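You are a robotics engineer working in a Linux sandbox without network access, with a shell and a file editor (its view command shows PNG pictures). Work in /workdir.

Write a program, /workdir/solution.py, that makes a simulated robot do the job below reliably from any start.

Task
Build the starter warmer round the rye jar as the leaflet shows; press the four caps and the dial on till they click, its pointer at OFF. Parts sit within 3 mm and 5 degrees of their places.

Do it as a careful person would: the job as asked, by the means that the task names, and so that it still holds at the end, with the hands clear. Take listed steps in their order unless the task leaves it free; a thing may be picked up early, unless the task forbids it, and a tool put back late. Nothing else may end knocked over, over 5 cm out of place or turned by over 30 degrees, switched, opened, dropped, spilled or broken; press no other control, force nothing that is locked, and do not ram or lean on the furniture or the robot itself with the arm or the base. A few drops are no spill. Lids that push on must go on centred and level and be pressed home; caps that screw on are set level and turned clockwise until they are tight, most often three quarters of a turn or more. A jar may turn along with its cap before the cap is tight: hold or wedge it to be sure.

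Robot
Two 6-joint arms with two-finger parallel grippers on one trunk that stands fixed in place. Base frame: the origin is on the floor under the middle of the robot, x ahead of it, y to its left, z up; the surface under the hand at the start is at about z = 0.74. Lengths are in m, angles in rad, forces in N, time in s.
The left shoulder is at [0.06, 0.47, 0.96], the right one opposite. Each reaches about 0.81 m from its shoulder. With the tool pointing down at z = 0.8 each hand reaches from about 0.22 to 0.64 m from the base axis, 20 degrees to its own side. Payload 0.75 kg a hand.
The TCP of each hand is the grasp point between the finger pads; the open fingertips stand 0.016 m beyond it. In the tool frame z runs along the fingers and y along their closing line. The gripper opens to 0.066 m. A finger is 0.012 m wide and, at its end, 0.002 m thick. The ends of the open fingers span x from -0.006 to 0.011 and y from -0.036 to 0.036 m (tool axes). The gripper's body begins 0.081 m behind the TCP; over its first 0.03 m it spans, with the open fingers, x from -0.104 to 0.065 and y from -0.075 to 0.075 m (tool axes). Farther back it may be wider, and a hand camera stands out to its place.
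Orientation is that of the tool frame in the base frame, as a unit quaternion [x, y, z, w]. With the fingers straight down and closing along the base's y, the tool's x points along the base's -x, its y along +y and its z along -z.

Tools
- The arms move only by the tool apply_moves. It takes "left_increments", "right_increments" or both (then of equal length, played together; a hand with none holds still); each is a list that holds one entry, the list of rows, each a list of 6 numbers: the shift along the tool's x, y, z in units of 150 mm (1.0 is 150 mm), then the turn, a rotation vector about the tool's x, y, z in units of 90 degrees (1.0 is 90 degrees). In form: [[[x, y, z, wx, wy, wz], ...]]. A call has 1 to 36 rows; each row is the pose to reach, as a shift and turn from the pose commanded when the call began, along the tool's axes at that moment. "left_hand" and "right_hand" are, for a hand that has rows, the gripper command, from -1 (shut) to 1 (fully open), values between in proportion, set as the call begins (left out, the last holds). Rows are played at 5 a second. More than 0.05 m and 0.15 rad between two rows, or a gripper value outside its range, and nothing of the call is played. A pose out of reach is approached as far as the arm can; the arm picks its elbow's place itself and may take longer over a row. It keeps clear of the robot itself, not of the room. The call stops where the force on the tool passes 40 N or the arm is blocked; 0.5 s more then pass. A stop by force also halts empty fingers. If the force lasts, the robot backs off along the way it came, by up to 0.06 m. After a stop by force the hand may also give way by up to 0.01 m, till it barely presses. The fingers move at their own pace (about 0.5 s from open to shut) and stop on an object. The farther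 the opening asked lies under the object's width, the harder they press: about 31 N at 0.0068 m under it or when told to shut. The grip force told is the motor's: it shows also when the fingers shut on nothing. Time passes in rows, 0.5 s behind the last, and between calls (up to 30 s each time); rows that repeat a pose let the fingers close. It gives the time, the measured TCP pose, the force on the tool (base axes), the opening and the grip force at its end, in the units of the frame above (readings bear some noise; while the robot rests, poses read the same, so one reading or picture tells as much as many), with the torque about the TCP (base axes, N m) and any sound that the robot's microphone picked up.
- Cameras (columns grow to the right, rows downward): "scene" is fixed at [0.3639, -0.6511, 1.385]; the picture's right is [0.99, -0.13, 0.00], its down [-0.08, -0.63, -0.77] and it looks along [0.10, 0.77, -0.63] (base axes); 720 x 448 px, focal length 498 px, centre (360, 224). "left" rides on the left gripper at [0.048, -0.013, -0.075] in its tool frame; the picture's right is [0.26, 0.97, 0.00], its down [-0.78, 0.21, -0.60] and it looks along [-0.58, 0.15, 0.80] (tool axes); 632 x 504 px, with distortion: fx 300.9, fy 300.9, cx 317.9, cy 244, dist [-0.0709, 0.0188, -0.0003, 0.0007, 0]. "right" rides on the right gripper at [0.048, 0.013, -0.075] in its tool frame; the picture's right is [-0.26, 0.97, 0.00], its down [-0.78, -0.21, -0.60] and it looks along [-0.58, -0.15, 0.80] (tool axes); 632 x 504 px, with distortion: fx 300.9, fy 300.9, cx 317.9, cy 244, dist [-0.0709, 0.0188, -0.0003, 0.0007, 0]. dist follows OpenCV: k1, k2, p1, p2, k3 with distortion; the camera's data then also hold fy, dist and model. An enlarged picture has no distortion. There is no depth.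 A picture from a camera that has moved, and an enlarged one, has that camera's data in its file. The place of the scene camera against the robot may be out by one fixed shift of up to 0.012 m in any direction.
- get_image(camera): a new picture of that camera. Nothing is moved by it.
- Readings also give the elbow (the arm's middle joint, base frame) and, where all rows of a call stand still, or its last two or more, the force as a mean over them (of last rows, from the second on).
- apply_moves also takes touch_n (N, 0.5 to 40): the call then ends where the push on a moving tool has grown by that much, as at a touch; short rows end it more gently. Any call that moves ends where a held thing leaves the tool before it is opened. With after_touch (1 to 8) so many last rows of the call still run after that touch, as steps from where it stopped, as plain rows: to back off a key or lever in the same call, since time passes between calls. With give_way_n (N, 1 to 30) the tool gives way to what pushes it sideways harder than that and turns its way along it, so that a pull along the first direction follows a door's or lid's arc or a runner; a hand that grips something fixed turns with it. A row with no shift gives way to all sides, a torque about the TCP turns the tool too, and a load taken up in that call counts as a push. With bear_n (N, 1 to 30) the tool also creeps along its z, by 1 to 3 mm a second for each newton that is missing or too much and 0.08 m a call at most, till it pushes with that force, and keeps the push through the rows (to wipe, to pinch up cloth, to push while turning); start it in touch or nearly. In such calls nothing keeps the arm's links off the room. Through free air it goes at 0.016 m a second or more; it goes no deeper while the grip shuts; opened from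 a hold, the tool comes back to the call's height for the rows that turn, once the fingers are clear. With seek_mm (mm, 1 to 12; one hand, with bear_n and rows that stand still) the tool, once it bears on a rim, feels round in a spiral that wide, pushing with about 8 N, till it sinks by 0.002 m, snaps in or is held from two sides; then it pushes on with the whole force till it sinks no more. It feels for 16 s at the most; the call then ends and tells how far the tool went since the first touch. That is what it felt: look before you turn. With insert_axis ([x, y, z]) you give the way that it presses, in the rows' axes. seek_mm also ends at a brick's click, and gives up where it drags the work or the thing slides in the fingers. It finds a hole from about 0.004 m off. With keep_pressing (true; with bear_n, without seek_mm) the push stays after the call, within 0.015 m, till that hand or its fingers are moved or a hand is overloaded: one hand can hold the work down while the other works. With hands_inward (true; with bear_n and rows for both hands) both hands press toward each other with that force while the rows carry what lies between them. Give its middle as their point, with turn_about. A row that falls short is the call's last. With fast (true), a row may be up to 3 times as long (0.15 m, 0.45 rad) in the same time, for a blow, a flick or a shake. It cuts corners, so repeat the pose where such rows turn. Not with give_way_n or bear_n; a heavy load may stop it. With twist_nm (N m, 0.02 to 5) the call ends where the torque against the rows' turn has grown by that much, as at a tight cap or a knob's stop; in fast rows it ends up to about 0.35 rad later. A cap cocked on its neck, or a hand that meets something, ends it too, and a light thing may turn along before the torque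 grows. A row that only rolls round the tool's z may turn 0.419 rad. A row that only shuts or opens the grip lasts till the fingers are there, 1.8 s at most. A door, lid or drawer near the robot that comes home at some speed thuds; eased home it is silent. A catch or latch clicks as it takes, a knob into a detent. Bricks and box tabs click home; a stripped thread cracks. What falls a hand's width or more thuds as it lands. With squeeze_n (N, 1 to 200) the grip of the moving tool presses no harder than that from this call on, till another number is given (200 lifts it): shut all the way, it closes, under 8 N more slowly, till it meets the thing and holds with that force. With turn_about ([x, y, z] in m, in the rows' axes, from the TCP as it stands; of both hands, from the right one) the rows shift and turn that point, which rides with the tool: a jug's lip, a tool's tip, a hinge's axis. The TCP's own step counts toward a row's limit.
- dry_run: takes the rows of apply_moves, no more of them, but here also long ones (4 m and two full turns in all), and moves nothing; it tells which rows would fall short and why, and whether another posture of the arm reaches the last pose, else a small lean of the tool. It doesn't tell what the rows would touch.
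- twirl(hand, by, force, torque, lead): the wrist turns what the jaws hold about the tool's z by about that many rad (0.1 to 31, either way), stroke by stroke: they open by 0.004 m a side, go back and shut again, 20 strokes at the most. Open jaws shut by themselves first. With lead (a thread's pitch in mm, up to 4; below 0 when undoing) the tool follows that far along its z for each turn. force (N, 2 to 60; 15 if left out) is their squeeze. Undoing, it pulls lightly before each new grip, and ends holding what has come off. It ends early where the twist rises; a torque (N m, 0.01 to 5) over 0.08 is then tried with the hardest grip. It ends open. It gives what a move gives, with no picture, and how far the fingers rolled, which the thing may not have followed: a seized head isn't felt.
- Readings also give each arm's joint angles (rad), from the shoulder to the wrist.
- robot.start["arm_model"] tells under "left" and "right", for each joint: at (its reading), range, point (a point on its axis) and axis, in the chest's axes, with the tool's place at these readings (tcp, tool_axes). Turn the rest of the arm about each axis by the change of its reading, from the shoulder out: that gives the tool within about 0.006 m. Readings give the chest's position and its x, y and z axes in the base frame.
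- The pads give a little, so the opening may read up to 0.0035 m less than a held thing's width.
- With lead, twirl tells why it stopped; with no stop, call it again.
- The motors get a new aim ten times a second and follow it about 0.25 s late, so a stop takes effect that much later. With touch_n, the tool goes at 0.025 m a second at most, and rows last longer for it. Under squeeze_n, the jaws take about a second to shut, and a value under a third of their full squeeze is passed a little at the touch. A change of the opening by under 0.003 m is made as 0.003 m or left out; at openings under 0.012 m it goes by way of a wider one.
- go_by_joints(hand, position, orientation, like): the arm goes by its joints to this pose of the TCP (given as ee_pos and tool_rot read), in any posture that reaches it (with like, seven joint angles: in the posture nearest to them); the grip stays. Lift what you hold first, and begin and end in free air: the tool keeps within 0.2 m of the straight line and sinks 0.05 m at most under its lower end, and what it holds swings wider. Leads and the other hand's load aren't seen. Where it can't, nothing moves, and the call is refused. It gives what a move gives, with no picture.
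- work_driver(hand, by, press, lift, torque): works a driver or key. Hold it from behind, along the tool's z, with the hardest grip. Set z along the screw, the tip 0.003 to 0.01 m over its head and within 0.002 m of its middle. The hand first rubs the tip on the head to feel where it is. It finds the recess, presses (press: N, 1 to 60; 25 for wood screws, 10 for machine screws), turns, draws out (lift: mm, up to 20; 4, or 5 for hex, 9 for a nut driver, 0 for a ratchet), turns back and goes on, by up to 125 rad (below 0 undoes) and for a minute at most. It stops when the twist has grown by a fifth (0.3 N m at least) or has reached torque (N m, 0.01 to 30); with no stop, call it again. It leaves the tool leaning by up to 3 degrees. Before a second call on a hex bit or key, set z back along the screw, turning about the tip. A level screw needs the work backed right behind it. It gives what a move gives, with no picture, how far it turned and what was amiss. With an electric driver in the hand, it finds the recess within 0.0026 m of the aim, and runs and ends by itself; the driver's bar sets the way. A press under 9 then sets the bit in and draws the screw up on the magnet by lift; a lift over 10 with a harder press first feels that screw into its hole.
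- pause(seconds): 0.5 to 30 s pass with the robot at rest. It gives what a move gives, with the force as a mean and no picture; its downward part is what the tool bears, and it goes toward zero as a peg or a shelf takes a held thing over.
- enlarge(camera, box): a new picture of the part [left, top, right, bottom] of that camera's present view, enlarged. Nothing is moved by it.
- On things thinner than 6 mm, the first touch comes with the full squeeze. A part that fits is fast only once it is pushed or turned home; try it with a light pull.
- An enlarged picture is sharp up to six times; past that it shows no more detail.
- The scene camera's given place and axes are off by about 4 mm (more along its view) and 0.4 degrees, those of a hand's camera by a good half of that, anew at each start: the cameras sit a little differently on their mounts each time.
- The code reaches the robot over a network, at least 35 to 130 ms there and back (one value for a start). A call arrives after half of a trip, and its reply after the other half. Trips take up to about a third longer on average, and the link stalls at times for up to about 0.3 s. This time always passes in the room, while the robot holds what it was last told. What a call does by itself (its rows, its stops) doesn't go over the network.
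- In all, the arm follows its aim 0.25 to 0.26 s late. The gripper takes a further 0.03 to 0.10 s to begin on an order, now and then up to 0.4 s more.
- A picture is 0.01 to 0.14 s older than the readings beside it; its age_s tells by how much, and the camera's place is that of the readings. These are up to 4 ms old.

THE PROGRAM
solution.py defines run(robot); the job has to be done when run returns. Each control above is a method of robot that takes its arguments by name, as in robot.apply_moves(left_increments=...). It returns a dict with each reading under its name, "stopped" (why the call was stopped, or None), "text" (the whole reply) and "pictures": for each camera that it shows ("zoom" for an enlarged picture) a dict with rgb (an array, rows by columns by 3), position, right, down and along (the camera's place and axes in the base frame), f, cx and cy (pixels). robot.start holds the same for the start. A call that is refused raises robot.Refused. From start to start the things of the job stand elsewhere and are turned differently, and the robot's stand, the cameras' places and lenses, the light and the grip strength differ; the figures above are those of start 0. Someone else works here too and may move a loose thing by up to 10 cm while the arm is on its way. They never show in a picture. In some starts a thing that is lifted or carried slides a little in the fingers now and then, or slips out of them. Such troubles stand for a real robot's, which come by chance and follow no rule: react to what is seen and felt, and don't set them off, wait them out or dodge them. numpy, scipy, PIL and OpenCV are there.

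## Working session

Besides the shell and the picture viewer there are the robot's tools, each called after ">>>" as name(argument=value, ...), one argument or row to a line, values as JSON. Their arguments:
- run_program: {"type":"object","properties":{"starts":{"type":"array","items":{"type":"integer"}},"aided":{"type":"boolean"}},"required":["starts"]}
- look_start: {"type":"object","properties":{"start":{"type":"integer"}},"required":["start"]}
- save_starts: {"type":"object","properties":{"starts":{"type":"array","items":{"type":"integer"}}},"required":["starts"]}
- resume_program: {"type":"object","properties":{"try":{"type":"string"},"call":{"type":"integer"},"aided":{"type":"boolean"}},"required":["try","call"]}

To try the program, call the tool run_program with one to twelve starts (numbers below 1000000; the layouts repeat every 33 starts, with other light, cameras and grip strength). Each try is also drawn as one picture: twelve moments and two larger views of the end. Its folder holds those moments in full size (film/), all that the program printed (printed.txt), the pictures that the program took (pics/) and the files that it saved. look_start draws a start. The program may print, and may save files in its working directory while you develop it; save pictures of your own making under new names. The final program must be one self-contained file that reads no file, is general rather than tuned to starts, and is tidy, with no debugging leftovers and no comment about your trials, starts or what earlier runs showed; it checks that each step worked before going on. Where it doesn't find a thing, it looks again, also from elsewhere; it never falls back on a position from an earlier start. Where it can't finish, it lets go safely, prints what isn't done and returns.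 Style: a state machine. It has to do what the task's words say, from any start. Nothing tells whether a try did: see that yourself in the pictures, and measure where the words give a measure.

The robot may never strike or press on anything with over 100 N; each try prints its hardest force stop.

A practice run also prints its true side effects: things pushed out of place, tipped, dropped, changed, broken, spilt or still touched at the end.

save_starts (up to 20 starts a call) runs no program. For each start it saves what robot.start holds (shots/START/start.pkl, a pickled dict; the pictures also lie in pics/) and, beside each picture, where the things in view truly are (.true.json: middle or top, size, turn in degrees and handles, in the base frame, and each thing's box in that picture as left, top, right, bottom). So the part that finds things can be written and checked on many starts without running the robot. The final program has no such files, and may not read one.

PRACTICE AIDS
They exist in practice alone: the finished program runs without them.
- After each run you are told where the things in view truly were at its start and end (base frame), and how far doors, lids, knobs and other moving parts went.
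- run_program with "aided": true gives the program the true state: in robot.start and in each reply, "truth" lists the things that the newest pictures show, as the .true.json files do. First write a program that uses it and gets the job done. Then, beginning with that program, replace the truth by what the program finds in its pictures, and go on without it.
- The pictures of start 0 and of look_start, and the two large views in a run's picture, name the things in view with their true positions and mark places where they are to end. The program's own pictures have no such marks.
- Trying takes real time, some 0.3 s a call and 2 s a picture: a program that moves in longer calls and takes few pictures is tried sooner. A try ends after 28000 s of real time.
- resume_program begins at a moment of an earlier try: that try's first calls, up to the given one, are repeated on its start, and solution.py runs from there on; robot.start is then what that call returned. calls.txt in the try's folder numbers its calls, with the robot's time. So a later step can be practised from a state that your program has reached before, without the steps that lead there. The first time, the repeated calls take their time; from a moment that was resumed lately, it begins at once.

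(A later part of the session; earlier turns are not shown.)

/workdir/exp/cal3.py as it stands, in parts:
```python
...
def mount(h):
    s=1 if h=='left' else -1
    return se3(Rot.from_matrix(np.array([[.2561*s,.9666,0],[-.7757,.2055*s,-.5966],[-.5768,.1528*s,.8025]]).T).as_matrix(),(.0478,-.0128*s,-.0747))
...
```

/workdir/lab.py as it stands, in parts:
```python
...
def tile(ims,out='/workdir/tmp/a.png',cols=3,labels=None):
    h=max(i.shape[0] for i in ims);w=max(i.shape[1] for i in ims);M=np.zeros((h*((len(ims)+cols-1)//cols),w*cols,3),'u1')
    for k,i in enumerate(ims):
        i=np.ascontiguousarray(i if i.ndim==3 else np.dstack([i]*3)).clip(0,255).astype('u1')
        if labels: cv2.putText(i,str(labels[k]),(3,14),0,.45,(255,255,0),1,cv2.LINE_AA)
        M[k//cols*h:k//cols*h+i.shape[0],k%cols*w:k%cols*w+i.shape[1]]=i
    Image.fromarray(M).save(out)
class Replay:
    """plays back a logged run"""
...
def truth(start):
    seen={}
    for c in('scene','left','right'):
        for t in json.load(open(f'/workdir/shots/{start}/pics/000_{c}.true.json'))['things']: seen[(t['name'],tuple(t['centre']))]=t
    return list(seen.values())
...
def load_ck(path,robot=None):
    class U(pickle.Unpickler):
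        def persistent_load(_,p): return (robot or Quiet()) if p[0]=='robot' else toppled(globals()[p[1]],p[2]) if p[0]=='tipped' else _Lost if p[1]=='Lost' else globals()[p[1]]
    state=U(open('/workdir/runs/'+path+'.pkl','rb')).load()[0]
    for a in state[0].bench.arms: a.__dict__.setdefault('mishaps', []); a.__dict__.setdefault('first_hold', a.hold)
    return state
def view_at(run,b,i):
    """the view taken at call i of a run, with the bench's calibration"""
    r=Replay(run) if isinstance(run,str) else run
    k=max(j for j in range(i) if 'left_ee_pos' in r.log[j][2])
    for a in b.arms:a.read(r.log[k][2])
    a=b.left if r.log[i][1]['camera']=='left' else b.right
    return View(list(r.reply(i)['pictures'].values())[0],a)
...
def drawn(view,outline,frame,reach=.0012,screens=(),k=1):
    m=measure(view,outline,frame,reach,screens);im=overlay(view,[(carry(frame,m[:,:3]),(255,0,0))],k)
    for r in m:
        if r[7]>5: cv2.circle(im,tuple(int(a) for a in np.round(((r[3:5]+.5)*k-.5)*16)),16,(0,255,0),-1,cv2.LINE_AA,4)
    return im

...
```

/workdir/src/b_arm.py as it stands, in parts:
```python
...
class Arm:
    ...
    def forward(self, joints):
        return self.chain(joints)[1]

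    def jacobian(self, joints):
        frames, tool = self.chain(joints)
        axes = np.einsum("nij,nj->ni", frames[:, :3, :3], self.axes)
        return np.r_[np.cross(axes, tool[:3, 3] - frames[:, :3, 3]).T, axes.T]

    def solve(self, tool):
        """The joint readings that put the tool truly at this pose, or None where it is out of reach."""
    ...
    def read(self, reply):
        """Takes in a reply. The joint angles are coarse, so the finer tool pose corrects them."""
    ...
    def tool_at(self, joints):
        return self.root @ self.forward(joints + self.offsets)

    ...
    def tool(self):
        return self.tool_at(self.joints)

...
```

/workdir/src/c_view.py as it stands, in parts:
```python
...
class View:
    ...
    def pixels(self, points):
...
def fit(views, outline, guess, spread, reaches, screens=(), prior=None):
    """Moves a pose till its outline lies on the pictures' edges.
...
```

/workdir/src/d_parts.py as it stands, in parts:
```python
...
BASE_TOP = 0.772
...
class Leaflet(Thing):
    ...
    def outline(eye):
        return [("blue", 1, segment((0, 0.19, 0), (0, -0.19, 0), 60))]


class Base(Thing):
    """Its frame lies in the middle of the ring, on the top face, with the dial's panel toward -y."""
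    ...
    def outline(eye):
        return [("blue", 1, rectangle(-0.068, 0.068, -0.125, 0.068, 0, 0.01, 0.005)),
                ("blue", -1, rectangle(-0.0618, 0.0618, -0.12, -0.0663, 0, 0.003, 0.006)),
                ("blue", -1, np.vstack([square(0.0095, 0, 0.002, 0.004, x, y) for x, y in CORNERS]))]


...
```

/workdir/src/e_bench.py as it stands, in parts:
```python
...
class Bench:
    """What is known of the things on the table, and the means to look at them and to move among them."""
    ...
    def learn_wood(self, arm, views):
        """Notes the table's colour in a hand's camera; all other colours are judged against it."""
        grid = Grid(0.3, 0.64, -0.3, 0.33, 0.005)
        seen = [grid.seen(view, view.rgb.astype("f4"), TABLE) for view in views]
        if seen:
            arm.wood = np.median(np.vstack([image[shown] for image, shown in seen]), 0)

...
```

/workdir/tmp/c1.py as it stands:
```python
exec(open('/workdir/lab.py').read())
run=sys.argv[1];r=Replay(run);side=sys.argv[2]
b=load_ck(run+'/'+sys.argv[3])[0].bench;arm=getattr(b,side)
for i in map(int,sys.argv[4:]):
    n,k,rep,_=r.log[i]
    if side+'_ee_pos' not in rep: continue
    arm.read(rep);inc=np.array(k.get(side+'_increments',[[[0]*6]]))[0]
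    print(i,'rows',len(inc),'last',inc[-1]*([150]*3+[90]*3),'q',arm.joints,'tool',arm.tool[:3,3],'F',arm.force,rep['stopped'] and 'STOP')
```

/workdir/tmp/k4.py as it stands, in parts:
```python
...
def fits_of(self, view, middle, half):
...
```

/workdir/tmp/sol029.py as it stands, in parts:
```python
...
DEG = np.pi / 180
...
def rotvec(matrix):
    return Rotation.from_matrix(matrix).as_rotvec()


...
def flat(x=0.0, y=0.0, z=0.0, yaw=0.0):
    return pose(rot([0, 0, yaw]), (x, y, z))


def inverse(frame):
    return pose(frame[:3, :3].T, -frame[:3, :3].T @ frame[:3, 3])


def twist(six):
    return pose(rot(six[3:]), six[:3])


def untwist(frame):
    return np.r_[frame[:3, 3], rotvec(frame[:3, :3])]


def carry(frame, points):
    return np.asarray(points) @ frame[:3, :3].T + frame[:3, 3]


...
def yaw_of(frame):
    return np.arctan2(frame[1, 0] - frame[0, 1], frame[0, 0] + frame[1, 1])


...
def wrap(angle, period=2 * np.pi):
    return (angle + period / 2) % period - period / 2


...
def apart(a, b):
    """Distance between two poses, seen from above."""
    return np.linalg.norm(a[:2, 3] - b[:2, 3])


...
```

```bash
cd /workdir && cat > tmp/k5.py <<'E'
exec(open('/workdir/tmp/k4.py').read().split('for d in sorted')[0])
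out=[]
for run,k in (('036_start104',1),('032_start19',0),('032_start19',2)):
    r=Replay(run);b=Bench(r);pics=sorted(r.files);n=int(run.split('start')[1])%33
    for i in pics[:2]:
        v=view_at(r,b,i);b.learn_wood(v.arm,[v])
    T=[t for t in truth(n) if t['name']=='warmer base'][0]
    F=flat(*T['centre'][:2],BASE_TOP,T['yaw']*DEG)@flat(0,0.0285,0)
    v=view_at(r,b,pics[2+k]);fs=fits_of(b,v,((0.46, 0.08), (0.56, 0.1), (0.38, 0.02))[k],.3)
    f=max([f for f in fs if apart(f.frame,F)<.06 and abs(wrap(yaw_of(f.frame)-yaw_of(F)))<.2],key=lambda f:f.count*f.support)
    print(untwist(inverse(F)@f.frame)*1e3,f.support,f.count,f.sought)
    im=drawn(v,Base.outline,f.frame,k=3);u=(v.pixels(carry(f.frame,[0,-.03,0]))*3).astype(int);u=np.clip(u,300,None);out.append(im[u[1]-300:u[1]+300,u[0]-290:u[0]+290])
tile(out,cols=3)
E
python3 tmp/k5.py
```

```text
[  0.083 -12.043   5.575 -27.442 -14.589  -9.648] 0.5343137254901961 109 204
[-18.851  -1.614   7.302  -4.103  65.54   71.73 ] 0.4787234042553192 90 188
[-14.827   5.325   7.044  11.426  43.351  73.358] 0.5194174757281553 107 206
```

View /workdir/tmp/a.png

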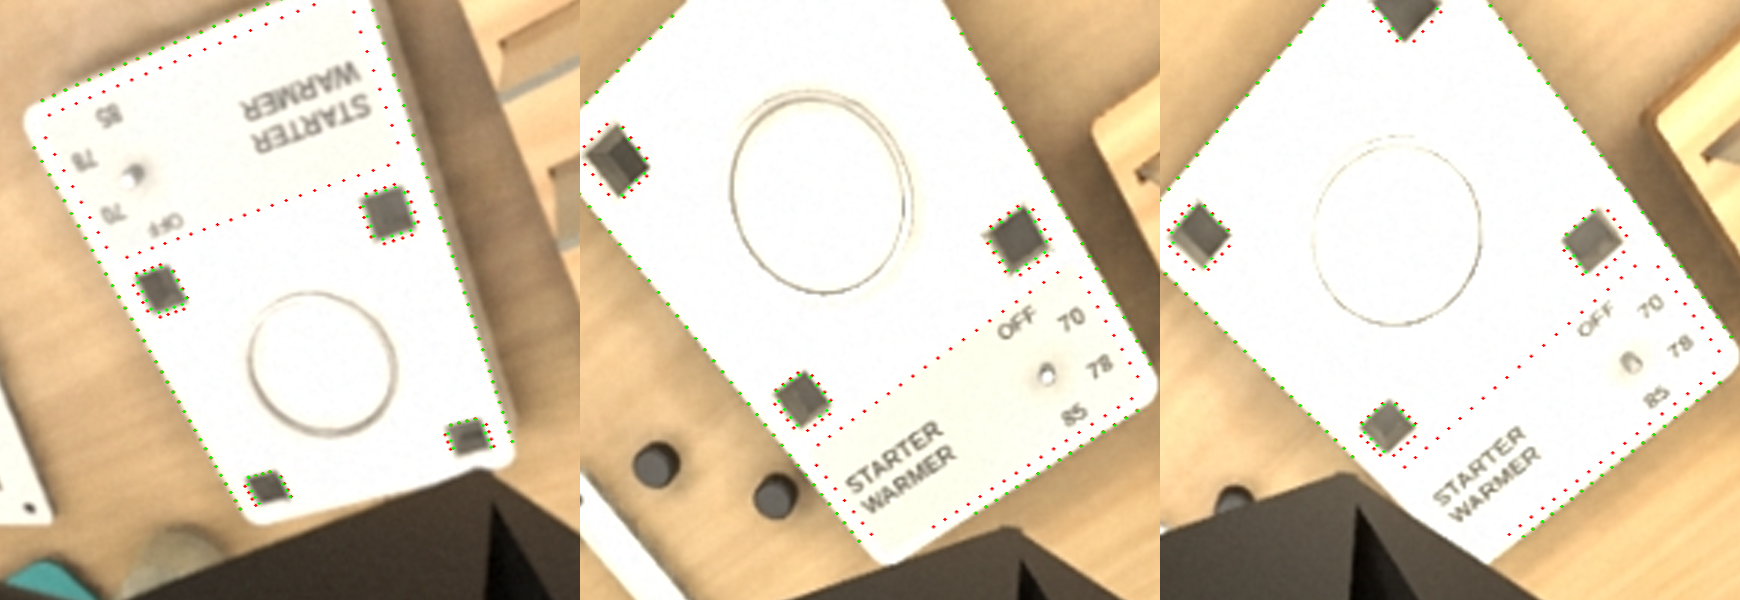

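```bash
cd /workdir && for r in 036_start104 032_start19 031_start19 035_start75; do f=runs/$r/trace.txt; [ -f $f ] || f=runs/$r/printed.txt; echo $r; grep -E "sight base" $f | awk '{printf "%s/%s ", $(NF-1), $NF}'; echo; grep -E "^   base " $f | awk '{printf "%s/%s ", $(NF-2), $(NF-1)}'; echo; grep -E "^   drag " $f | sed 's/.*\] \([01]\.[0-9]*\) \[.*/\1/' | tr '\n' ' '; echo; done; python3 - <<'E'
exec(open('/workdir/lab.py').read())
ims=[];L=[]
for run,lo in (('036_start104',125),('032_start19',15)):
    r=Replay(run);k=[i for i in sorted(r.files) if i>lo and r.log[i][0]=='enlarge'][:4]
    for i in k: ims.append(cv2.resize(np.array(Image.open(r.files[i]).convert('RGB')),(440,352),interpolation=cv2.INTER_AREA));L.append(run[-7:]+':%d %s'%(i,r.log[i][1]['camera']))
tile(ims,cols=4,labels=L)
E
```

```text
036_start104
0.94/46 0.97/30 0.88/56 0.97/33 0.78/40 1.0/27 
0.67/44 0.87/55 0.94/74 0.99/72 0.94/101 0.96/100 0.94/102 0.94/47 0.98/48 0.96/48 0.94/49 0.72/57 0.91/73 0.67/92 0.7/91 0.73/80 unseen/0.04 
1.0 1.0 1.0 1.0 0.95 0.95 1.0 0.96 0.92 0.88 0.85 0.96 0.96 0.96 0.96 0.96 1.0 
032_start19
0.91/61 0.93/40 
0.95/83 0.95/79 0.96/106 0.8/99 0.77/85 0.7/88 0.8/80 0.83/82 0.77/95 0.79/62 1.0/77 0.83/72 0.82/106 0.75/84 0.67/113 0.84/81 0.9/87 0.78/173 0.78/113 0.83/120 0.83/226 0.6/149 0.58/137 0.54/71 0.55/150 0.55/146 0.91/106 0.75/184 0.81/201 0.83/135 0.54/128 0.57/121 0.79/48 0.48/37 0.55/38 0.57/29 0.73/43 0.88/49 0.88/28 0.63/95 0.98/53 0.95/55 0.95/56 0.96/25 0.95/35 unseen/0.93 unseen/1.0 0.96/47 
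0.89 0.92 
031_start19
0.89/57 0.93/37 
0.87/67 0.88/68 0.96/89 0.75/93 0.85/99 0.89/107 0.7/72 0.82/80 0.77/96 0.82/64 0.96/76 0.87/79 0.72/93 0.82/102 0.62/105 0.84/79 0.87/78 0.85/157 0.79/117 0.9/110 0.82/215 0.61/149 0.56/129 0.57/78 0.76/169 0.74/168 0.57/140 0.53/145 0.47/121 0.76/70 0.7/177 0.77/193 0.77/134 0.58/138 0.51/120 0.75/45 0.51/43 0.56/35 0.69/35 0.69/41 0.91/52 0.72/79 0.79/85 1.0/48 0.95/57 0.95/70 
0.91 0.91 
035_start75
0.93/57 0.98/47 0.95/36 1.0/27 
0.98/91 0.92/82 0.92/139 0.93/98 0.93/96 0.93/103 0.83/60 0.84/58 0.83/62 0.9/81 0.86/74 0.91/96 0.85/122 0.85/114 0.71/151 0.94/62 0.93/57 0.87/113 0.88/106 0.9/107 0.79/187 0.73/286 0.69/258 0.91/179 0.61/174 0.65/181 0.83/95 0.7/194 0.72/182 0.82/141 0.55/213 0.44/188 0.53/136 0.55/81 0.66/83 0.76/78 0.83/43 0.54/103 0.92/184 0.93/174 0.77/56 0.75/43 0.81/59 0.86/54 unseen/1.0 0.96/25 0.96/46 
1.0 1.0 1.0 1.0 1.0 1.0 1.0 1.0 1.0 1.0 0.95 0.95 0.96 0.95 0.95 0.95 
```

View /workdir/tmp/a.png

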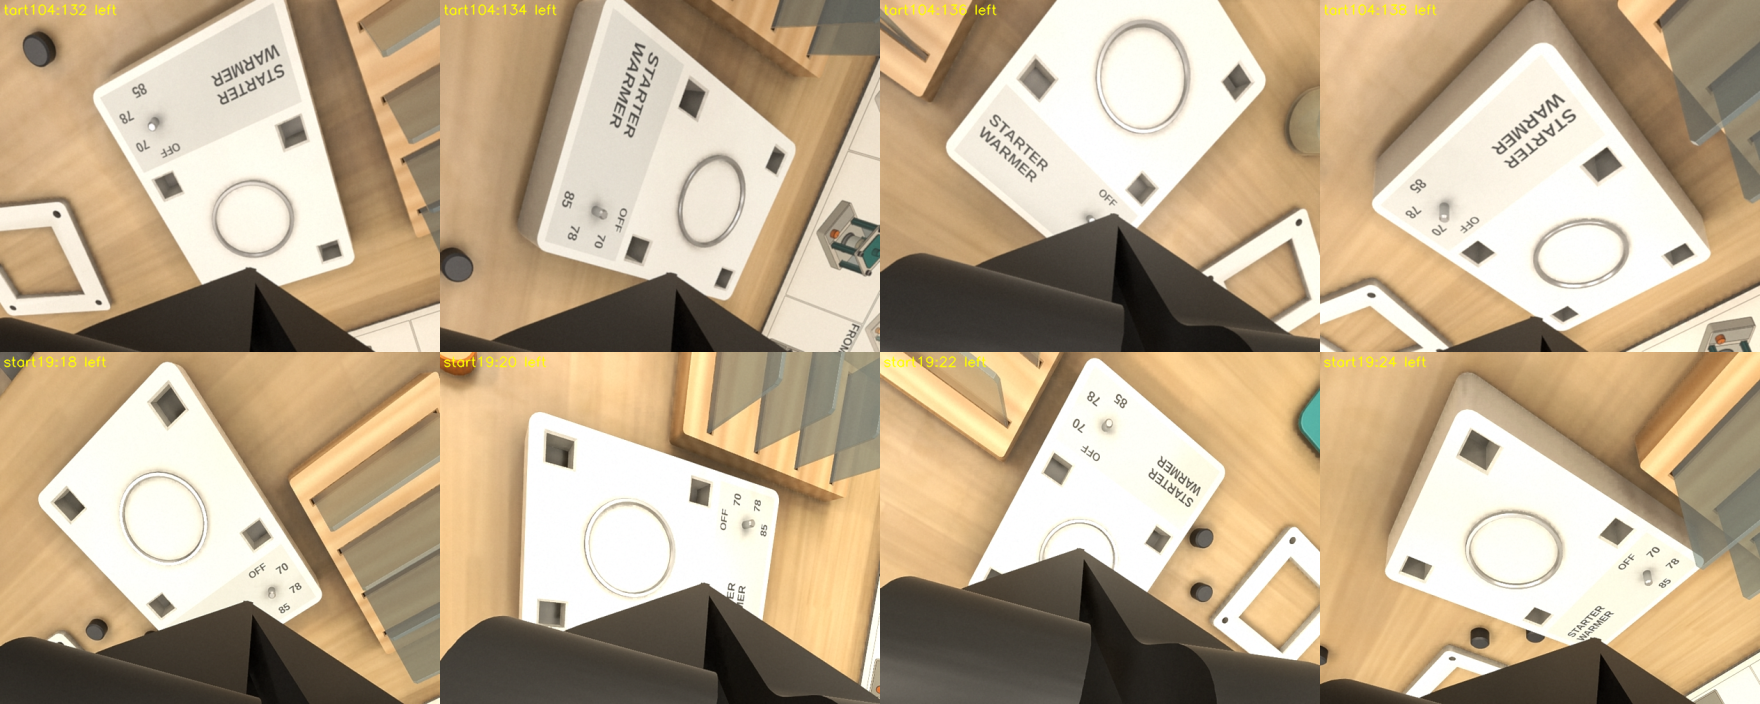

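```bash
cd /workdir && cat > tmp/k6.py <<'E'
exec(open('/workdir/tmp/k4.py').read().split('for d in sorted')[0])
def bare(eye): o=Base.outline(eye);return [o[0],o[2]]
for run in ('032_start19','036_start104','035_start75','036_start103','036_start83'):
    r=Replay(run);b=Bench(r);pics=sorted(r.files);n=int(run.split('start')[1])%33
    for i in pics[:2]:
        v=view_at(r,b,i);b.learn_wood(v.arm,[v])
    T=[t for t in truth(n) if t['name']=='warmer base'][0]
    F=flat(*T['centre'][:2],BASE_TOP,T['yaw']*DEG)@flat(0,0.0285,0);b.base.frame=F
    s=''
    for i in pics[2:4]+[i for i in pics if r.log[i][0]=='enlarge'][:11]:
        v=view_at(r,b,i);fs=fits_of(b,v,F[:2,3],.2)
        ok=[apart(f.frame,F)<.06 and abs(wrap(yaw_of(f.frame)-yaw_of(F)))<.2 for f in fs]
        g=max([f for f,o in zip(fs,ok) if o],key=lambda f:f.count*f.support,default=None);w=max([f for f,o in zip(fs,ok) if not o],key=lambda f:f.count*f.support,default=None)
        s+=' |'+v.arm.name[0]+' '.join('%.2f(%.2f)'%(f.support,fit([v],bare,f.frame,[1e-5]*6,[.004]).support) if f else '-' for f in(g,w))
    print(run,'%.0f'%b.left.wood[0],s,flush=True)
E
python3 tmp/k6.py
```

```text
032_start19 253  |l0.48(0.82) 0.48(0.59) |l0.25(0.40) 0.40(0.50) |l0.94(0.74) 0.71(0.65) |l0.71(0.79) 0.50(0.68) |l0.63(0.81) 0.33(0.44) |l0.86(0.81) 0.30(0.49) |l0.89(0.82) 0.59(0.65) |l0.86(0.81) 0.59(0.77) |l0.90(0.80) 0.78(0.64) |l0.77(0.75) 0.76(0.67) |r0.92(0.75) 0.58(0.59) |r0.87(0.79) 0.51(0.61) |r0.90(0.78) 0.61(0.73)
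036_start104 234  |l0.37(0.43) 0.32(0.30) |l0.53(0.88) 0.48(0.60) |l0.94(0.80) 0.64(0.69) |l0.94(0.82) 0.47(0.62) |l0.93(0.77) 0.62(0.63) |l0.88(0.84) 0.48(0.63) |l0.87(0.82) 0.61(0.66) |l0.95(0.81) 0.38(0.47) |l0.95(0.85) 0.45(0.63) |l0.95(0.77) 0.48(0.59) |r0.96(0.84) 0.55(0.65) |r0.41(0.62) 0.30(0.33) |r0.94(0.78) 0.49(0.65)
035_start75 222  |l0.83(0.88) 0.50(0.61) |l0.91(0.85) 0.66(0.76) |l0.91(0.85) 0.66(0.76) |l0.42(0.54) 0.36(0.45) |l0.42(0.43) 0.52(0.65) |l0.93(0.82) 0.52(0.58) |l0.95(0.84) 0.58(0.63) |l0.48(0.61) 0.38(0.42) |l0.89(0.84) 0.46(0.68) |l0.93(0.79) 0.46(0.59) |r0.96(0.83) 0.60(0.64) |r0.97(0.76) 0.50(0.75) |r0.91(0.79) 0.47(0.63)
036_start103 123  |l0.82(0.86) 0.65(0.83) |l0.96(0.77) 0.61(0.65) |l0.96(0.77) 0.61(0.65) |l0.97(0.80) 0.68(0.62) |l0.93(0.75) 0.59(0.65) |l0.96(0.82) 0.49(0.65) |l0.96(0.80) 0.51(0.66) |l0.91(0.82) 0.51(0.56) |l0.97(0.86) 0.49(0.62) |l0.94(0.79) 0.74(0.70) |r0.93(0.81) 0.60(0.69) |r0.91(0.86) 0.43(0.70) |r0.89(0.81) 0.51(0.59)
036_start83 165  |l0.23(0.31) 0.50(0.50) |l0.82(0.81) 0.62(0.71) |l0.94(0.83) 0.60(0.75) |l0.91(0.81) 0.73(0.68) |l0.46(0.50) 0.54(0.59) |l0.33(0.37) 0.26(0.38) |l0.97(0.83) 0.48(0.64) |l0.90(0.82) 0.76(0.74) |l0.91(0.84) 0.75(0.78) |l0.98(0.81) 0.57(0.63) |r0.95(0.81) 0.62(0.62) |r0.89(0.77) 0.51(0.73) |r0.91(0.80) 0.49(0.55)
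```

```bash
cd /workdir && cat > tmp/k7.py <<'E'
exec(open('/workdir/lab.py').read())
for d in sorted(_g.glob('/workdir/runs/03[56]_*')):
    cks=sorted(_g.glob(d+'/ck_*.pkl'),key=lambda f:int(f.split('_')[-1][:-4]))
    if not cks: continue
    job,_=load_ck(cks[-1].split('runs/')[1][:-4]);b=job.bench
    res=np.array([untwist(inverse(arm.tool_at(j)@arm.mount@seen)@b.stands[k]) for arm,j,seen,k,w in b.sightings])*1e3
    print(d.split('/')[-1],len(res),'max mm %.1f mrad %.0f'%(abs(res[:,:3]).max(),abs(res[:,3:]).max()),'rms %.2f %.1f'%(np.sqrt((res[:,:3]**2).mean()),np.sqrt((res[:,3:]**2).mean())))
E
python3 tmp/k7.py; grep -E "^(@|drag|pick)" runs/036_start83/trace.txt | head -50 | grep -v "^@"
```

```text
035_start66 15 max mm 0.7 mrad 5 rms 0.21 1.9
035_start67 24 max mm 1.4 mrad 10 rms 0.34 3.2
035_start68 24 max mm 0.7 mrad 12 rms 0.22 2.7
035_start69 24 max mm 1.5 mrad 10 rms 0.37 2.8
035_start70 24 max mm 0.9 mrad 10 rms 0.25 2.8
035_start71 23 max mm 0.8 mrad 10 rms 0.29 3.0
035_start72 24 max mm 0.7 mrad 7 rms 0.23 2.5
035_start73 24 max mm 1.6 mrad 9 rms 0.34 3.3
035_start74 24 max mm 2.3 mrad 11 rms 0.52 3.3
035_start75 24 max mm 2.1 mrad 10 rms 0.43 2.9
035_start76 23 max mm 0.7 mrad 8 rms 0.26 2.4
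035_start85 23 max mm 0.6 mrad 4 rms 0.22 1.5
036_start103 23 max mm 1.0 mrad 8 rms 0.27 2.7
036_start104 23 max mm 1.7 mrad 13 rms 0.41 3.3
036_start105 24 max mm 1.0 mrad 10 rms 0.28 3.1
036_start108 24 max mm 1.7 mrad 11 rms 0.36 3.1
036_start112 24 max mm 2.1 mrad 44 rms 0.30 5.6
036_start78 24 max mm 1.5 mrad 10 rms 0.32 3.0
036_start80 24 max mm 1.4 mrad 10 rms 0.32 2.8
036_start81 23 max mm 1.0 mrad 11 rms 0.32 3.1
036_start82 24 max mm 1.8 mrad 8 rms 0.42 2.8
036_start83 24 max mm 2.0 mrad 10 rms 0.54 3.2
036_start84 24 max mm 0.7 mrad 5 rms 0.22 1.7
036_start99 15 max mm 0.6 mrad 4 rms 0.21 1.6
pick top frame right tilt -0 cost 1.2 [ 0.427 -0.149] -> [ 0.452 -0.252] -60
pick cap right tilt -5 cost 0.7 [ 0.297 -0.069] -> [ 0.296 -0.22 ] -15
drag base left tilt -5 [0.492 0.02 ] -> [ 0.381 -0.023] 59
drag base left tilt -0 [ 0.405 -0.008] -> [0.341 0.03 ] 26
drag base right tilt 5 [0.345 0.026] -> [0.336 0.031] 0
drag base right tilt 5 [0.345 0.026] -> [0.335 0.031] 0
drag base right tilt 5 [0.344 0.026] -> [0.335 0.031] 1
drag base right tilt 5 [0.344 0.025] -> [0.336 0.031] 1
drag base left tilt -0 [0.344 0.025] -> [0.337 0.031] 2
pick dial left tilt 25 cost 1.7 [0.338 0.29 ] -> [ 0.448 -0.048] -75
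pick dial right tilt 5 cost 0.2 [ 0.448 -0.049] -> [ 0.367 -0.066] 72
pick heat plate left tilt -0 cost 0.2 [0.301 0.179] -> [0.339 0.029] -49
pick jar right tilt 20 cost 1.9 [ 0.582 -0.118] -> [0.338 0.029] 26
pick post left tilt 10 cost 1.0 [0.58  0.271] -> [ 0.386 -0.024] -88
pick post left tilt -0 cost 0.0 [0.529 0.276] -> [ 0.285 -0.017] -89
pick post left tilt -0 cost 0.0 [0.479 0.28 ] -> [0.391 0.076] -89
pick post left tilt -0 cost 0.0 [0.429 0.283] -> [0.292 0.083] -89
pick pane left tilt -10 cost 1.5 [0.387 0.165] -> [ 0.335 -0.021] -93
pick pane left tilt -10 cost 1.5 [0.44  0.166] -> [ 0.335 -0.021] -94
pick pane left tilt -10 cost 1.1 [0.485 0.165] -> [0.389 0.026] 177
pick pane left tilt 5 cost 0.7 [0.394 0.167] -> [0.289 0.032] -3
pick pane left tilt 5 cost 0.8 [0.527 0.165] -> [0.342 0.079] 86
pick top frame right tilt -0 cost 0.1 [ 0.453 -0.252] -> [0.339 0.029] -31
```

```bash
cd /workdir && for d in runs/03[56]_*; do echo -n "${d#runs/}: "; python3 - "$d/trace.txt" <<'E'
import sys,re,numpy as np
L=open(sys.argv[1]).read().split('\n');out=[];cur=None
for l in L:
    m=re.match(r'drag (base|pane rack|post rack) (\w+) tilt \S+ \[(.*?)\] -> \[(.*?)\]',l)
    if m:
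        a,b=(np.array(m[k].split(),float) for k in(3,4));cur=[m[1][:4],'%.0f'%(np.linalg.norm(a-b)*1e3),''];out.append(cur)
    m=re.match(r'   drag \[(.*?)\]',l)
    if m: v=np.array(m[1].split(),float);cur[2]='%.0f'%np.hypot(*v[:2])
print(' '.join('%s:%s/%s'%tuple(c) for c in out))
E
done
```

```text
035_start66: 
035_start67: pane:25/ base:143/3
035_start68: pane:24/ base:157/5
035_start69: pane:23/ base:173/10 base:30/19
035_start70: pane:34/ base:108/25 base:21/18 base:20/16 base:20/23 base:20/16 base:20/19 base:21/19 base:19/3
035_start71: post:21/ pane:40/ base:135/27 base:88/ base:122/2
035_start72: base:177/14 base:28/9
035_start73: pane:68/ pane:38/ base:93/24 base:39/ base:41/6 base:10/ base:9/10 base:10/10 base:10/10
035_start74: base:92/14 base:37/7
035_start75: pane:38/ pane:19/ base:117/4 base:69/4
035_start76: pane:21/ base:157/11
035_start85: post:110/ post:71/ base:39/10
036_start103: pane:32/ base:102/ base:49/7
036_start104: pane:40/ base:151/30 base:67/4 base:11/2
036_start105: post:19/ base:178/11 base:24/9
036_start108: pane:38/ pane:13/ base:117/3 base:66/12
036_start112: base:210/10 base:75/22
036_start78: pane:40/ base:117/8 base:56/3 pane:37/ pane:32/
036_start80: base:138/2
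036_start81: base:147/24 base:40/9
036_start82: base:121/4 base:65/5
036_start83: base:119/28 base:74/5 base:10/10 base:11/10 base:10/10 base:10/10 base:9/3
036_start84: base:90/20 base:36/11
036_start99: 
```

```bash
cd /workdir && cat > tmp/k8.py <<'E'
# can the aim be told from the force and torque readings?
exec(open('/workdir/lab.py').read())
X={};
for run in ('036_start82','036_start108','035_start71'):
    r=Replay(run);b=Bench(r);L=r.log
    for a in b.arms:
        aim=None
        for i,l in enumerate(L):
            if i==0 or l[0]!='apply_moves' or a.name+'_increments' not in l[1] or 'refused' in l[2]: continue
            a.read(l[2])
            if l[2]['stopped'] and 'commanded pose is now the measured one' in l[2]['stopped']: aim=a.forward(a.joints);n=0;continue
            if 'seek_mm' in l[1] or 'out of reach' in l[2]['text']: aim=None;continue
            if aim is None: continue
            row=np.array(l[1][a.name+'_increments'][0][-1])*([.15]*3+[np.pi/2]*3);aim=aim@twist(row);n+=1
            if n>25: continue
            J=a.jacobian(a.joints);T=a.forward(a.joints)
            lead=np.linalg.solve(J,np.r_[aim[:3,3]-T[:3,3],rotvec(aim[:3,:3]@T[:3,:3].T)])
            tau=-J.T@np.r_[l[2][a.name+'_wrist_force'],l[2][a.name+'_ft_torque']]
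            X.setdefault((run,a.name),[]).append(np.r_[lead,tau])
for k,v in X.items():
    v=np.array(v);print(k,len(v))
    for j in range(6):
        A=np.c_[v[:,6+j],np.ones(len(v))];c,*_=np.linalg.lstsq(A,v[:,j],rcond=None)
        print('  j%d K %.0f off %.1f sd %.1f -> %.1f'%(j,1/c[0],c[1]*1e3,v[:,j].std()*1e3,(A@c-v[:,j]).std()*1e3),end='')
    print()
E
python3 tmp/k8.py
```

```text
('036_start82', 'left') 50
  j0 K 1025 off -1.2 sd 1.9 -> 1.9  j1 K 209 off -4.7 sd 13.7 -> 11.8  j2 K 520 off 3.1 sd 7.1 -> 6.4  j3 K -586 off -4.1 sd 5.0 -> 5.0  j4 K 274 off -4.4 sd 8.3 -> 7.6  j5 K 59 off 2.1 sd 4.3 -> 4.3
('036_start108', 'left') 50
  j0 K 2145 off 0.8 sd 3.0 -> 2.9  j1 K 274 off 0.8 sd 15.1 -> 11.5  j2 K 357 off 3.9 sd 9.1 -> 6.6  j3 K 250 off -10.0 sd 12.9 -> 12.9  j4 K 309 off -0.8 sd 7.2 -> 6.4  j5 K 102 off 5.8 sd 9.7 -> 9.7
('035_start71', 'left') 75
  j0 K 416 off 0.3 sd 2.5 -> 2.4  j1 K 250 off 4.3 sd 16.1 -> 13.8  j2 K 390 off 0.5 sd 8.3 -> 6.9  j3 K 161 off -8.2 sd 9.5 -> 9.5  j4 K 279 off 0.8 sd 7.6 -> 6.9  j5 K -36 off 5.6 sd 5.2 -> 5.1
```

```bash
cd /workdir && python3 - <<'E'
import pickle,glob,numpy as np
D={}
for f in sorted(glob.glob('runs/03[0-6]_*/log.pkl')):
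    L=pickle.load(open(f,'rb'))
    for i,l in enumerate(L):
        if 'seek_mm' in l[1] and l[2]['stopped']:
            s='left' if 'left_increments' in l[1] else 'right'
            k=max(j for j in range(i) if 'time_s' in L[j][2])
            D.setdefault(round(l[2][s+'_opening']*1e3/3)*3,[]).append(round(l[2]['time_s']-L[k][2]['time_s'],1))
for k,v in D.items(): print(k,sorted(v))
E
grep -n -B14 -A3 "Setback" runs/036_start103/trace.txt | cut -c1-200 | head -60
```

```text
27 [3.8, 3.9, 4.6, 4.9, 4.9, 4.9, 5.1, 5.4, 5.4, 5.6, 6.0, 6.2, 7.3, 7.8]
15 [2.9, 3.0, 3.2, 3.3, 3.4, 3.5, 3.5, 3.5, 3.5, 3.6, 3.6, 3.7, 3.7, 3.7, 3.7, 3.7, 3.7, 3.8, 3.8, 3.8, 3.8, 3.8, 3.9, 3.9, 3.9, 4.0, 4.0, 4.1, 4.1, 4.1, 4.1, 4.2, 4.3, 4.4, 4.5, 4.5, 4.6, 4.7, 4.9, 5.0, 5.2, 5.4, 5.5, 6.5, 6.8]
24 [2.1, 3.3, 3.3, 5.2, 5.3, 5.7, 6.1, 6.7]
18 [3.5, 6.6, 7.0]
6-   sight pane rack [ 0.4  0.  -2.5  3.4 -0.   0.1] 0.58 66
7-   sight pane [-0.1  0.  -2.4  8.1 -0.1  3. ] 0.89 39
8-   grip [-0.   0.9 -0.4  0.3  1.1  3.2] 1.8
9-@81 168s arrange
10-pick heat plate left tilt -0 cost 1.4 [0.273 0.117] -> [0.528 0.308] -45
11-   sight heat plate [-0.5  0.9 -0.8 -0.3  0.9 -0. ] 1.0 72
12-   glide -0.3,0.9,11/2 -0.7,1.4,9/1 0.6,-0.2,8/2 0.6,-0.7,8/1 -0.2,-0.6,8/1 -0.9,0.3,5/1 -0.9,0.3,5/2 -1.1,1.4,3/1 -0.5,0.5,2/2 -0.5,0.9,-1/2
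13-   sight heat plate [ 0.1  0.2 -1.  -0.7  1.1 -0. ] 1.0 72
14-   grip [ 0.9  0.3  0.5 -2.3  4.3  1.6] 56.9
15-   hold [ 0.1 -0.  -0.3 -4.3  3.1 -0.1] 0.87 52
16-@122 215s arrange
17-drag base right tilt 5 [ 0.428 -0.032] -> [0.364 0.048] 4
18-   glide 0.0,-2.5,10/1 0.6,-0.7,9/1 0.5,-0.5,7/1 0.5,-0.4,5/1 -1.6,0.5,1/0 -1.8,0.9,0/0 0.3,0.2,10/2 0.4,0.0,8/1 1.2,-0.3,7/1 0.5,0.2,6/1 -0.6,0.5,4/0 -0.7,0.7,3/1 -1.3,0.8,2/1 0.6,0.1,2/3 0.6,0.1,
19-   sight base [ -0.8  -0.5   0.2   0.1   0.1 -12.1] 0.0 0
20:Setback: the base is not where it was.
21-@125 227s recover
22-@130 237s arrange
23-drag base left tilt -0 [ 0.372 -0.001] -> [0.364 0.047] -2
--
136-   glide -0.2,0.5,12/3 -0.1,0.3,10/2 0.1,0.2,9/2 0.0,0.4,9/3 -0.0,0.1,8/3 0.0,0.1,7/3 0.0,0.1,5/3 0.3,-0.2,5/2 0.0,-0.2,4/2 0.1,-0.2,1/2 -0.4,-0.2,-1/3
137-   sight post rack [-0.1 -0.2  0.9  0.4 -0.2 -2. ] 0.94 44
138-   sight post [ 0.   0.  -0.4  4.6  2.6 -1.1] 0.86 24
139-   grip [ 0.5 -0.1 -0.6  5.8  1.7 -7. ] 15.100000000000001
140-   hold [-0.9 -0.1  0.1 -6.3 -2.4 11.1] 0.91 102
141-   base [-0.2 -0.1 -0.6  1.1 -0.4 -2.4] 0.68 88 4
142-   glide -1.1,-0.0,2/-2 -1.0,0.0,2/-1 -0.8,0.5,2/-2 0.6,0.1,0/-1
143-   hold [-0.  -0.1  0.  -6.2  0.8  9.7] 0.91 102
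144-   base [ 0.  -0.1 -0.2  1.1 -0.4 -0.2] 0.77 89 4
145-   [539 720.0s] the left tool went since the first touch: [0.0012, 0.0034, -0.001]
146-   glide 0.6,-0.0,29/-0 0.2,-0.5,29/2 0.6,-1.0,29/2 1.0,-1.0,28/2 0.0,-0.3,25/1 0.3,-0.7,24/2 -0.2,-0.7,24/1 -0.2,-0.6,24/1 0.0,-0.3,24/1 -0.4,0.8,23/2 -0.5,1.0,22/2 -0.1,0.4,22/2 -0.5,0.9,21/2 0.
147-   seek [ -0.4  -4.   -2.6 -31.7  46.   -8.5]
148-   down -2.6 [ 1.6 -7.7 13.3]
149-   base unseen 0.31 33
150:Setback: the base is not where it was.
151-@543 725s recover
152-@551 737s arrange
153-@551 737s choose
```

```bash
cd /workdir && awk '/^@416 /,0' runs/036_start78/trace.txt | cut -c1-260 | head -30; python3 tmp/c1.py 036_start78 left ck_416 437 438 439 440 441 442 443 444 445 446 447 448 | cut -c1-220; grep -H "^pick jar" runs/03[1256]_*/trace.txt runs/03[12]_*/printed.txt 2>/dev/null | sed 's/runs.//;s/\/[a-z]*.txt:pick jar//' | python3 -c "
import sys,re,numpy as np
R=[]
for l in sys.stdin:
    m=re.match(r'(\S+) (\w+) tilt (\S+) cost (\S+) \[(.*?)\] -> \[(.*?)\]',l)
    if m:
        p=np.array(m[5].split(),float);R.append((round(np.hypot(p[0]-.06,p[1]-(.47 if m[2]=='left' else -.47)),3),m[1],m[2],m[3],m[4]))
for r in sorted(set(R))[-12:]:print(r)"
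```

```text
@416 550s choose
pick jar left tilt 55 cost 9.2 [0.645 0.036] -> [0.372 0.188] 75
   sight jar [ 0.5  0.8  0.6 -0.5 -0.3  1.2] 1.0 56
   glide -9.6,2.9,7/2 -7.5,0.8,9/2 -4.9,-0.4,11/2 -3.1,-0.2,12/2 -1.6,-0.4,11/3 -1.6,-0.0,7/3 0.3,0.9,8/2 0.4,1.0,7/2 0.3,1.1,6/4 1.9,-0.8,9/2 1.5,-1.0,8/2 -0.6,0.6,5/2 -0.6,-0.1,5/2 -0.6,-0.0,5/1 -1.5,0.2,-1/3
   sight jar [-0.1 -0.1  0.7 -0.3  0.5 -0.7] 0.87 40
   grip [  1.7   0.   -0.7  69.1 -22.3 -15.5] 52.5
   [440 580.9s] stopped in row 5 (left hand): the arm was blocked; the commanded pose is now the measured one
Setback: the left arm was stopped: stopped in row 5 (left hand): the arm was blocked; the commanded pose is now the measured one.
@440 581s recover
   hold [  1.6  -1.1  -0.2  -8.6 -42.1  50.2] 0.91 40
@476 614s arrange
@476 614s choose
pick jar left tilt 60 cost 10.7 [0.647 0.037] -> [0.372 0.188] 75
   glide 0.5,-1.0,9/1 1.5,-1.6,10/0 0.5,-0.5,6/1 -0.1,-0.2,2/1 -0.5,-0.1,0/0 2.1,-1.0,12/-0 2.5,-1.7,12/-0 0.4,1.4,7/0 0.6,0.3,7/0 0.9,-0.9,7/-0 -0.8,-0.1,4/1 0.4,-1.4,5/0 -0.9,-0.3,3/0 0.6,-0.1,4/-1 0.4,-0.0,4/-1 -0.2,0.1,3/2 -0.1,0.1,3/3 -0.1,-0.0,3/3 0.0,-0
   sight jar [ 0.5  0.6  0.7 -0.6  0.1 -4. ] 1.0 56
   glide -9.9,1.3,7/2 -7.7,1.3,5/2 -5.4,-0.2,5/3 -3.3,-1.4,6/3 -1.4,0.4,5/2 -0.6,0.3,3/1 -0.4,0.0,-1/3
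   sight jar [ 0.2 -0.   0.5 -0.5  0.4  3.1] 0.85 39
   grip [  1.1  -0.1  -0.1  87.4  -5.7 -20.2] 51.8
   [491 630.1s] stopped in row 5 (left hand): the arm was blocked; the commanded pose is now the measured one
Setback: the left arm was stopped: stopped in row 5 (left hand): the arm was blocked; the commanded pose is now the measured one.
@491 630s recover
   hold [  1.9  -1.2  -0.4  -9.2 -64.3  65.5] 0.89 34
@528 664s arrange
@528 664s choose
pick jar left tilt 45 cost 10.8 [0.648 0.038] -> [0.372 0.188] 75
   glide -0.1,-2.5,10/0 1.3,-1.0,10/0 0.3,-0.6,7/1 0.5,0.4,4/1 0.7,0.3,3/0 -0.8,1.4,-1/1 0.1,0.5,9/1 -0.1,0.6,7/2 -0.4,0.5,4/2 -0.3,0.9,3/2 0.7,-0.7,3/2 1.1,-0.9,4/1 1.8,-0.8,3/0 1.3,-1.4,4/-2 0.7,-1.2,3/-1 -0.0,-0.7,2/4 -0.5,-0.6,2/2 -0.4,-0.5,2/4 -0.3,-0.6,2
   sight jar [-0.6  0.5  0.5 -0.2 -0.5 -2.2] 1.0 56
   glide -6.6,2.6,11/2 -4.1,1.0,14/2 -2.0,1.2,13/2 -0.9,0.5,13/2 -1.0,0.7,10/2 -1.0,0.8,10/2 -1.0,0.8,7/2 -0.8,0.8,7/2 0.2,-1.0,9/2 0.6,-0.4,9/2 0.7,-0.4,9/2 0.1,-0.1,7/1 -0.1,0.6,5/1 0.6,-0.8,6/1 0.4,1.1,3/2 0.2,1.2,1/2 -0.8,1.2,-3/2
   sight jar [-0.  -0.4  0.7 -0.7 -0.9 -9.4] 0.64 36
   grip [  3.4   1.2   1.5  19.6 -51.  -12.5] 52.5
438 rows 4 last [-7.332 -0.992 -3.865 -0.145 -0.266 -0.465] q [ 0.727  1.126  0.834 -0.962  0.431  1.3  ] tool [0.645 0.037 0.81 ] F [-2.1  3.5  1.1] None
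439 rows 2 last [-17.36   -2.967 -11.573   0.215  -0.203  -0.192] q [ 0.728  1.121  0.833 -0.92   0.442  1.26 ] tool [0.644 0.038 0.81 ] F [ 4.3 -3.7 -4.2] None
440 rows 28 last [ 168.244   84.079 -252.2    -66.49    -5.67   -40.524] q [ 0.728  1.097  0.82  -0.73   0.547  1.042] tool [0.636 0.047 0.813] F [ 4.8 -4.6 -2. ] STOP
441 rows 7 last [-15.559 -10.789   0.425  -0.809  -6.519  -1.359] q [ 0.749  1.116  0.786 -0.93   0.536  1.241] tool [0.644 0.036 0.829] F [-6.5  6.4  1.9] None
443 rows 1 last [-1.352  5.08   1.777 -0.512  2.524 -2.937] q [ 0.742  1.128  0.742 -0.815  0.566  1.176] tool [0.645 0.037 0.829] F [-7.9  8.   0.8] None
444 rows 1 last [ 0.502 -0.48   1.417  0.334 -0.245 -0.148] q [ 0.741  1.139  0.724 -0.81   0.572  1.175] tool [0.647 0.037 0.827] F [-8.7  7.8  1. ] None
445 rows 1 last [ 2.263  1.481  1.114 -0.405  0.172  0.009] q [ 0.741  1.14   0.723 -0.819  0.569  1.182] tool [0.647 0.036 0.828] F [-1.3  1.   0.3] None
446 rows 1 last [ 3.092 -1.162  0.267 -0.163  0.16   0.138] q [ 0.741  1.145  0.723 -0.816  0.571  1.18 ] tool [0.647 0.037 0.824] F [-4.4  3.9  0.7] None
447 rows 1 last [ 1.83   0.371  1.112 -0.1    0.044  0.012] q [ 0.741  1.153  0.717 -0.813  0.574  1.18 ] tool [0.646 0.037 0.821] F [-7.3  8.   1. ] None
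448 rows 1 last [ 1.199 -0.56   1.234  0.237 -0.101 -0.006] q [ 0.742  1.155  0.717 -0.815  0.574  1.182] tool [0.646 0.037 0.819] F [-6.8  7.3  0.4] None
(np.float64(0.704), '036_start82', 'left', '35', '3.7')
(np.float64(0.716), '031_start14', 'left', '40', '4.9')
(np.float64(0.716), '031_start18', 'right', '40', '4.8')
(np.float64(0.716), '032_start47', 'left', '40', '4.9')
(np.float64(0.717), '036_start80', 'left', '40', '4.8')
(np.float64(0.717), '036_start84', 'right', '40', '4.8')
(np.float64(0.728), '032_start45', 'left', '55', '7.4')
(np.float64(0.728), '036_start78', 'left', '55', '9.2')
(np.float64(0.729), '036_start78', 'left', '60', '10.7')
(np.float64(0.73), '036_start78', 'left', '45', '10.8')
(np.float64(0.73), '036_start78', 'left', '45', '9.5')
(np.float64(0.732), '036_start78', 'left', '55', '12.3')
```

```bash
cd /workdir && cat > tmp/k9.py <<'E'
exec(open('/workdir/lab.py').read())
for run in ('032_start45','036_start78','036_start80','036_start84','032_start47','031_start18','036_start82','036_start83'):
    r=Replay(run);L=r.log;b=Bench(r)
    for i,l in enumerate(L):
        if l[0]!='apply_moves' or 'refused' in l[2]: continue
        a=b.left if 'left_increments' in l[1] else b.right
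        if l[1].get(a.name+'_hand')==-1 and .05<l[2][a.name+'_opening']<.0545:
            print(run,a.name)
            for k in range(i,i+3):
                a.read(L[k][2]);rows=L[k][1].get(a.name+'_increments')
                print('  ',k,len(rows[0]) if rows else L[k][0],'dt %.1f'%(L[k][2]['time_s']-L[k-1][2].get('time_s',np.nan)),a.joints.round(3),a.tool[:3,3].round(3),a.force,'STOP' if L[k][2]['stopped'] else '')
            break
E
python3 tmp/k9.py; sed -n 215,260p src/d_parts.py
```

```text
032_start45 left
   383 4 dt nan [ 0.717  1.115  0.862 -0.988  0.381  1.307] [0.647 0.04  0.809] [-5.4  5.5 -0.1] 
   384 2 dt 1.0 [ 0.717  1.115  0.858 -0.958  0.387  1.276] [0.647 0.04  0.809] [ 7.3 -6.5 -5.5] 
   385 14 dt 3.6 [ 1.108  0.967  1.104 -1.089  1.176  1.962] [0.461 0.032 0.826] [-4.4  8.2  0.6] 
036_start78 left
   438 4 dt nan [ 0.727  1.126  0.834 -0.962  0.431  1.3  ] [0.646 0.04  0.809] [-2.1  3.5  1.1] 
   439 2 dt 1.0 [ 0.728  1.121  0.833 -0.92   0.442  1.26 ] [0.645 0.04  0.809] [ 4.3 -3.7 -4.2] 
   440 28 dt 1.7 [ 0.728  1.097  0.82  -0.73   0.547  1.042] [0.636 0.049 0.811] [ 4.8 -4.6 -2. ] STOP
036_start80 left
   377 4 dt nan [ 0.682  1.082  0.794  0.149  0.511 -0.195] [0.607 0.007 0.814] [-1.6  1.7 -0.4] 
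   378 2 dt 0.9 [ 0.683  1.081  0.782  0.136  0.539 -0.185] [0.606 0.008 0.815] [-0.1  0.3 -3.3] 
   379 14 dt 3.8 [ 1.071  0.784  1.324 -0.869  0.674  1.41 ] [ 0.433 -0.015  0.827] [ 0.5 -1.3  1.2] 
036_start84 right
   345 4 dt nan [ 0.621  1.091  0.789 -0.154  0.491  0.199] [ 0.653 -0.064  0.812] [-4.4 -3.9 -0.8] 
   346 2 dt 1.0 [ 0.621  1.09   0.773 -0.143  0.524  0.19 ] [ 0.652 -0.064  0.815] [-1.7 -1.1 -3.6] 
   347 21 dt 5.0 [ 0.778  0.572  1.765  0.977  0.878 -2.009] [ 0.299 -0.056  0.821] [1.5 1.3 0.5] 
032_start47 left
   355 4 dt nan [ 0.681  1.076  0.812  0.157  0.482 -0.206] [0.608 0.007 0.815] [ 4.2 -1.8  1.4] 
   356 2 dt 1.0 [ 0.682  1.072  0.81   0.15   0.503 -0.197] [0.606 0.008 0.815] [-0.4  0.5 -3.4] 
   357 24 dt 5.8 [ 0.758  0.469  1.929  0.983  0.995 -2.269] [0.252 0.096 0.837] [ 0.9 -0.2  1. ] 
031_start18 right
   273 4 dt nan [ 0.621  1.091  0.789 -0.15   0.497  0.192] [ 0.652 -0.064  0.811] [2.7 2.7 0.3] 
   274 2 dt 1.0 [ 0.621  1.089  0.784 -0.146  0.52   0.191] [ 0.651 -0.065  0.811] [ 7.2  4.5 -3.2] 
   275 21 dt 5.2 [ 0.784  0.567  1.754  0.96   0.88  -1.991] [ 0.299 -0.053  0.825] [0.7 1.2 0.3] 
036_start82 left
   399 4 dt nan [ 0.663  1.084  0.752 -0.073  0.627  0.142] [0.623 0.041 0.814] [ 0.6 -2.3  1.4] 
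   400 2 dt 1.0 [ 0.662  1.082  0.75  -0.07   0.644  0.138] [0.622 0.042 0.814] [ 2.  -1.7 -4.7] 
   401 18 dt 4.4 [ 1.002  0.76   1.325  0.721  0.73  -1.33 ] [ 0.304 -0.076  0.828] [ 1.8 -1.4  0.3] 
036_start83 right
   541 4 dt nan [ 0.589  0.931  0.957 -0.026  0.887  0.113] [ 0.588 -0.122  0.812] [-3.  -1.1 -0.8] 
   542 2 dt 1.0 [ 0.59   0.929  0.953 -0.028  0.913  0.113] [ 0.586 -0.124  0.812] [ 0.1  0.7 -4. ] 
   543 11 dt 2.9 [ 1.065  0.628  1.326 -0.068  0.827  0.171] [0.347 0.027 0.869] [ 4.1  8.5 -3.1] 
    @classmethod
    def outline(cls, eye):
        return [("blue", 1, arc(0.02755, cls.height, 72))]


class Jar(Thing):
    name, colour, radius, height = "jar", "gold", 0.027, 0.076
    levels = (0.065, 0.074)
    least, width, lowest, tilts, leeway = 0.6, 0.054, 0.054, (-20, 60), 0.0018
    solids = [drum(radius, 0, height)]
    shape = Shape(lathe((0.0265, 0.063), (0.0265, 0.074), (0.0255, 0.075)))

    @classmethod
    def outline(cls, eye):
        return [("gold", 1, cls.shape.silhouette(eye, 0.004))]


class Post(Thing):
    name, colour, radius, period, floor = "post", "teal", 0.009, QUARTER, RACK_FLOOR
    shoulder, height, racked = 0.118, 0.134, True
    levels = (0.03, 0.05, 0.07, 0.09, 0.11)
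    solids = [slab(0.008, 0.008, 0, shoulder), drum(0.003, shoulder, height)]
    grips = ((0.0, 0.0, np.arange(4) * QUARTER),)
    least, width, spare, lowest, tilts, lift = 0.4, 0.016, 0.012, 0.075, (-25, 10), 0.028
    sure, flush, leeway = 0.45, True, 0.0045
    crown, stance = 0.117, (0.0003, 0.0003, 0.001, 0.03, 0.03, 0.07)
    shape = Shape(solids[0].corners)

    @classmethod
    def yaws(cls):
        return np.zeros(1)

    @classmethod
    def outline(cls, eye):
        """The outer edges of the prongs' tops, and the rim of those faces that show their colour."""
        sides, tops = cls.shape.silhouette(eye, 0.003, graze=0.02), square(0.0079, cls.shoulder, 0.0007, 0.0007)
        tops = tops[(abs(tops[:, :2]).min(1) > 0.0044) & ~cls.solids[1].hides(eye, tops[:, :3], 0.0005)]
        return [("teal", 1, np.vstack([tops, sides[sides[:, 2] < cls.shoulder - MM]]))]


class Pane(Thing):
    """Its face lies along x and z."""
    name, radius, period, floor, height, racked = "pane", 0.0455, np.pi, RACK_FLOOR, 0.096, True
    solids = [slab(0.0455, 0.0015, 0, height)]
    grips = ((0.0, 0.0, (0, np.pi)),)
    width, spare, lowest, tilts, lift = 0.003, 0.011, 0.062, (-25, 15), 0.028
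```

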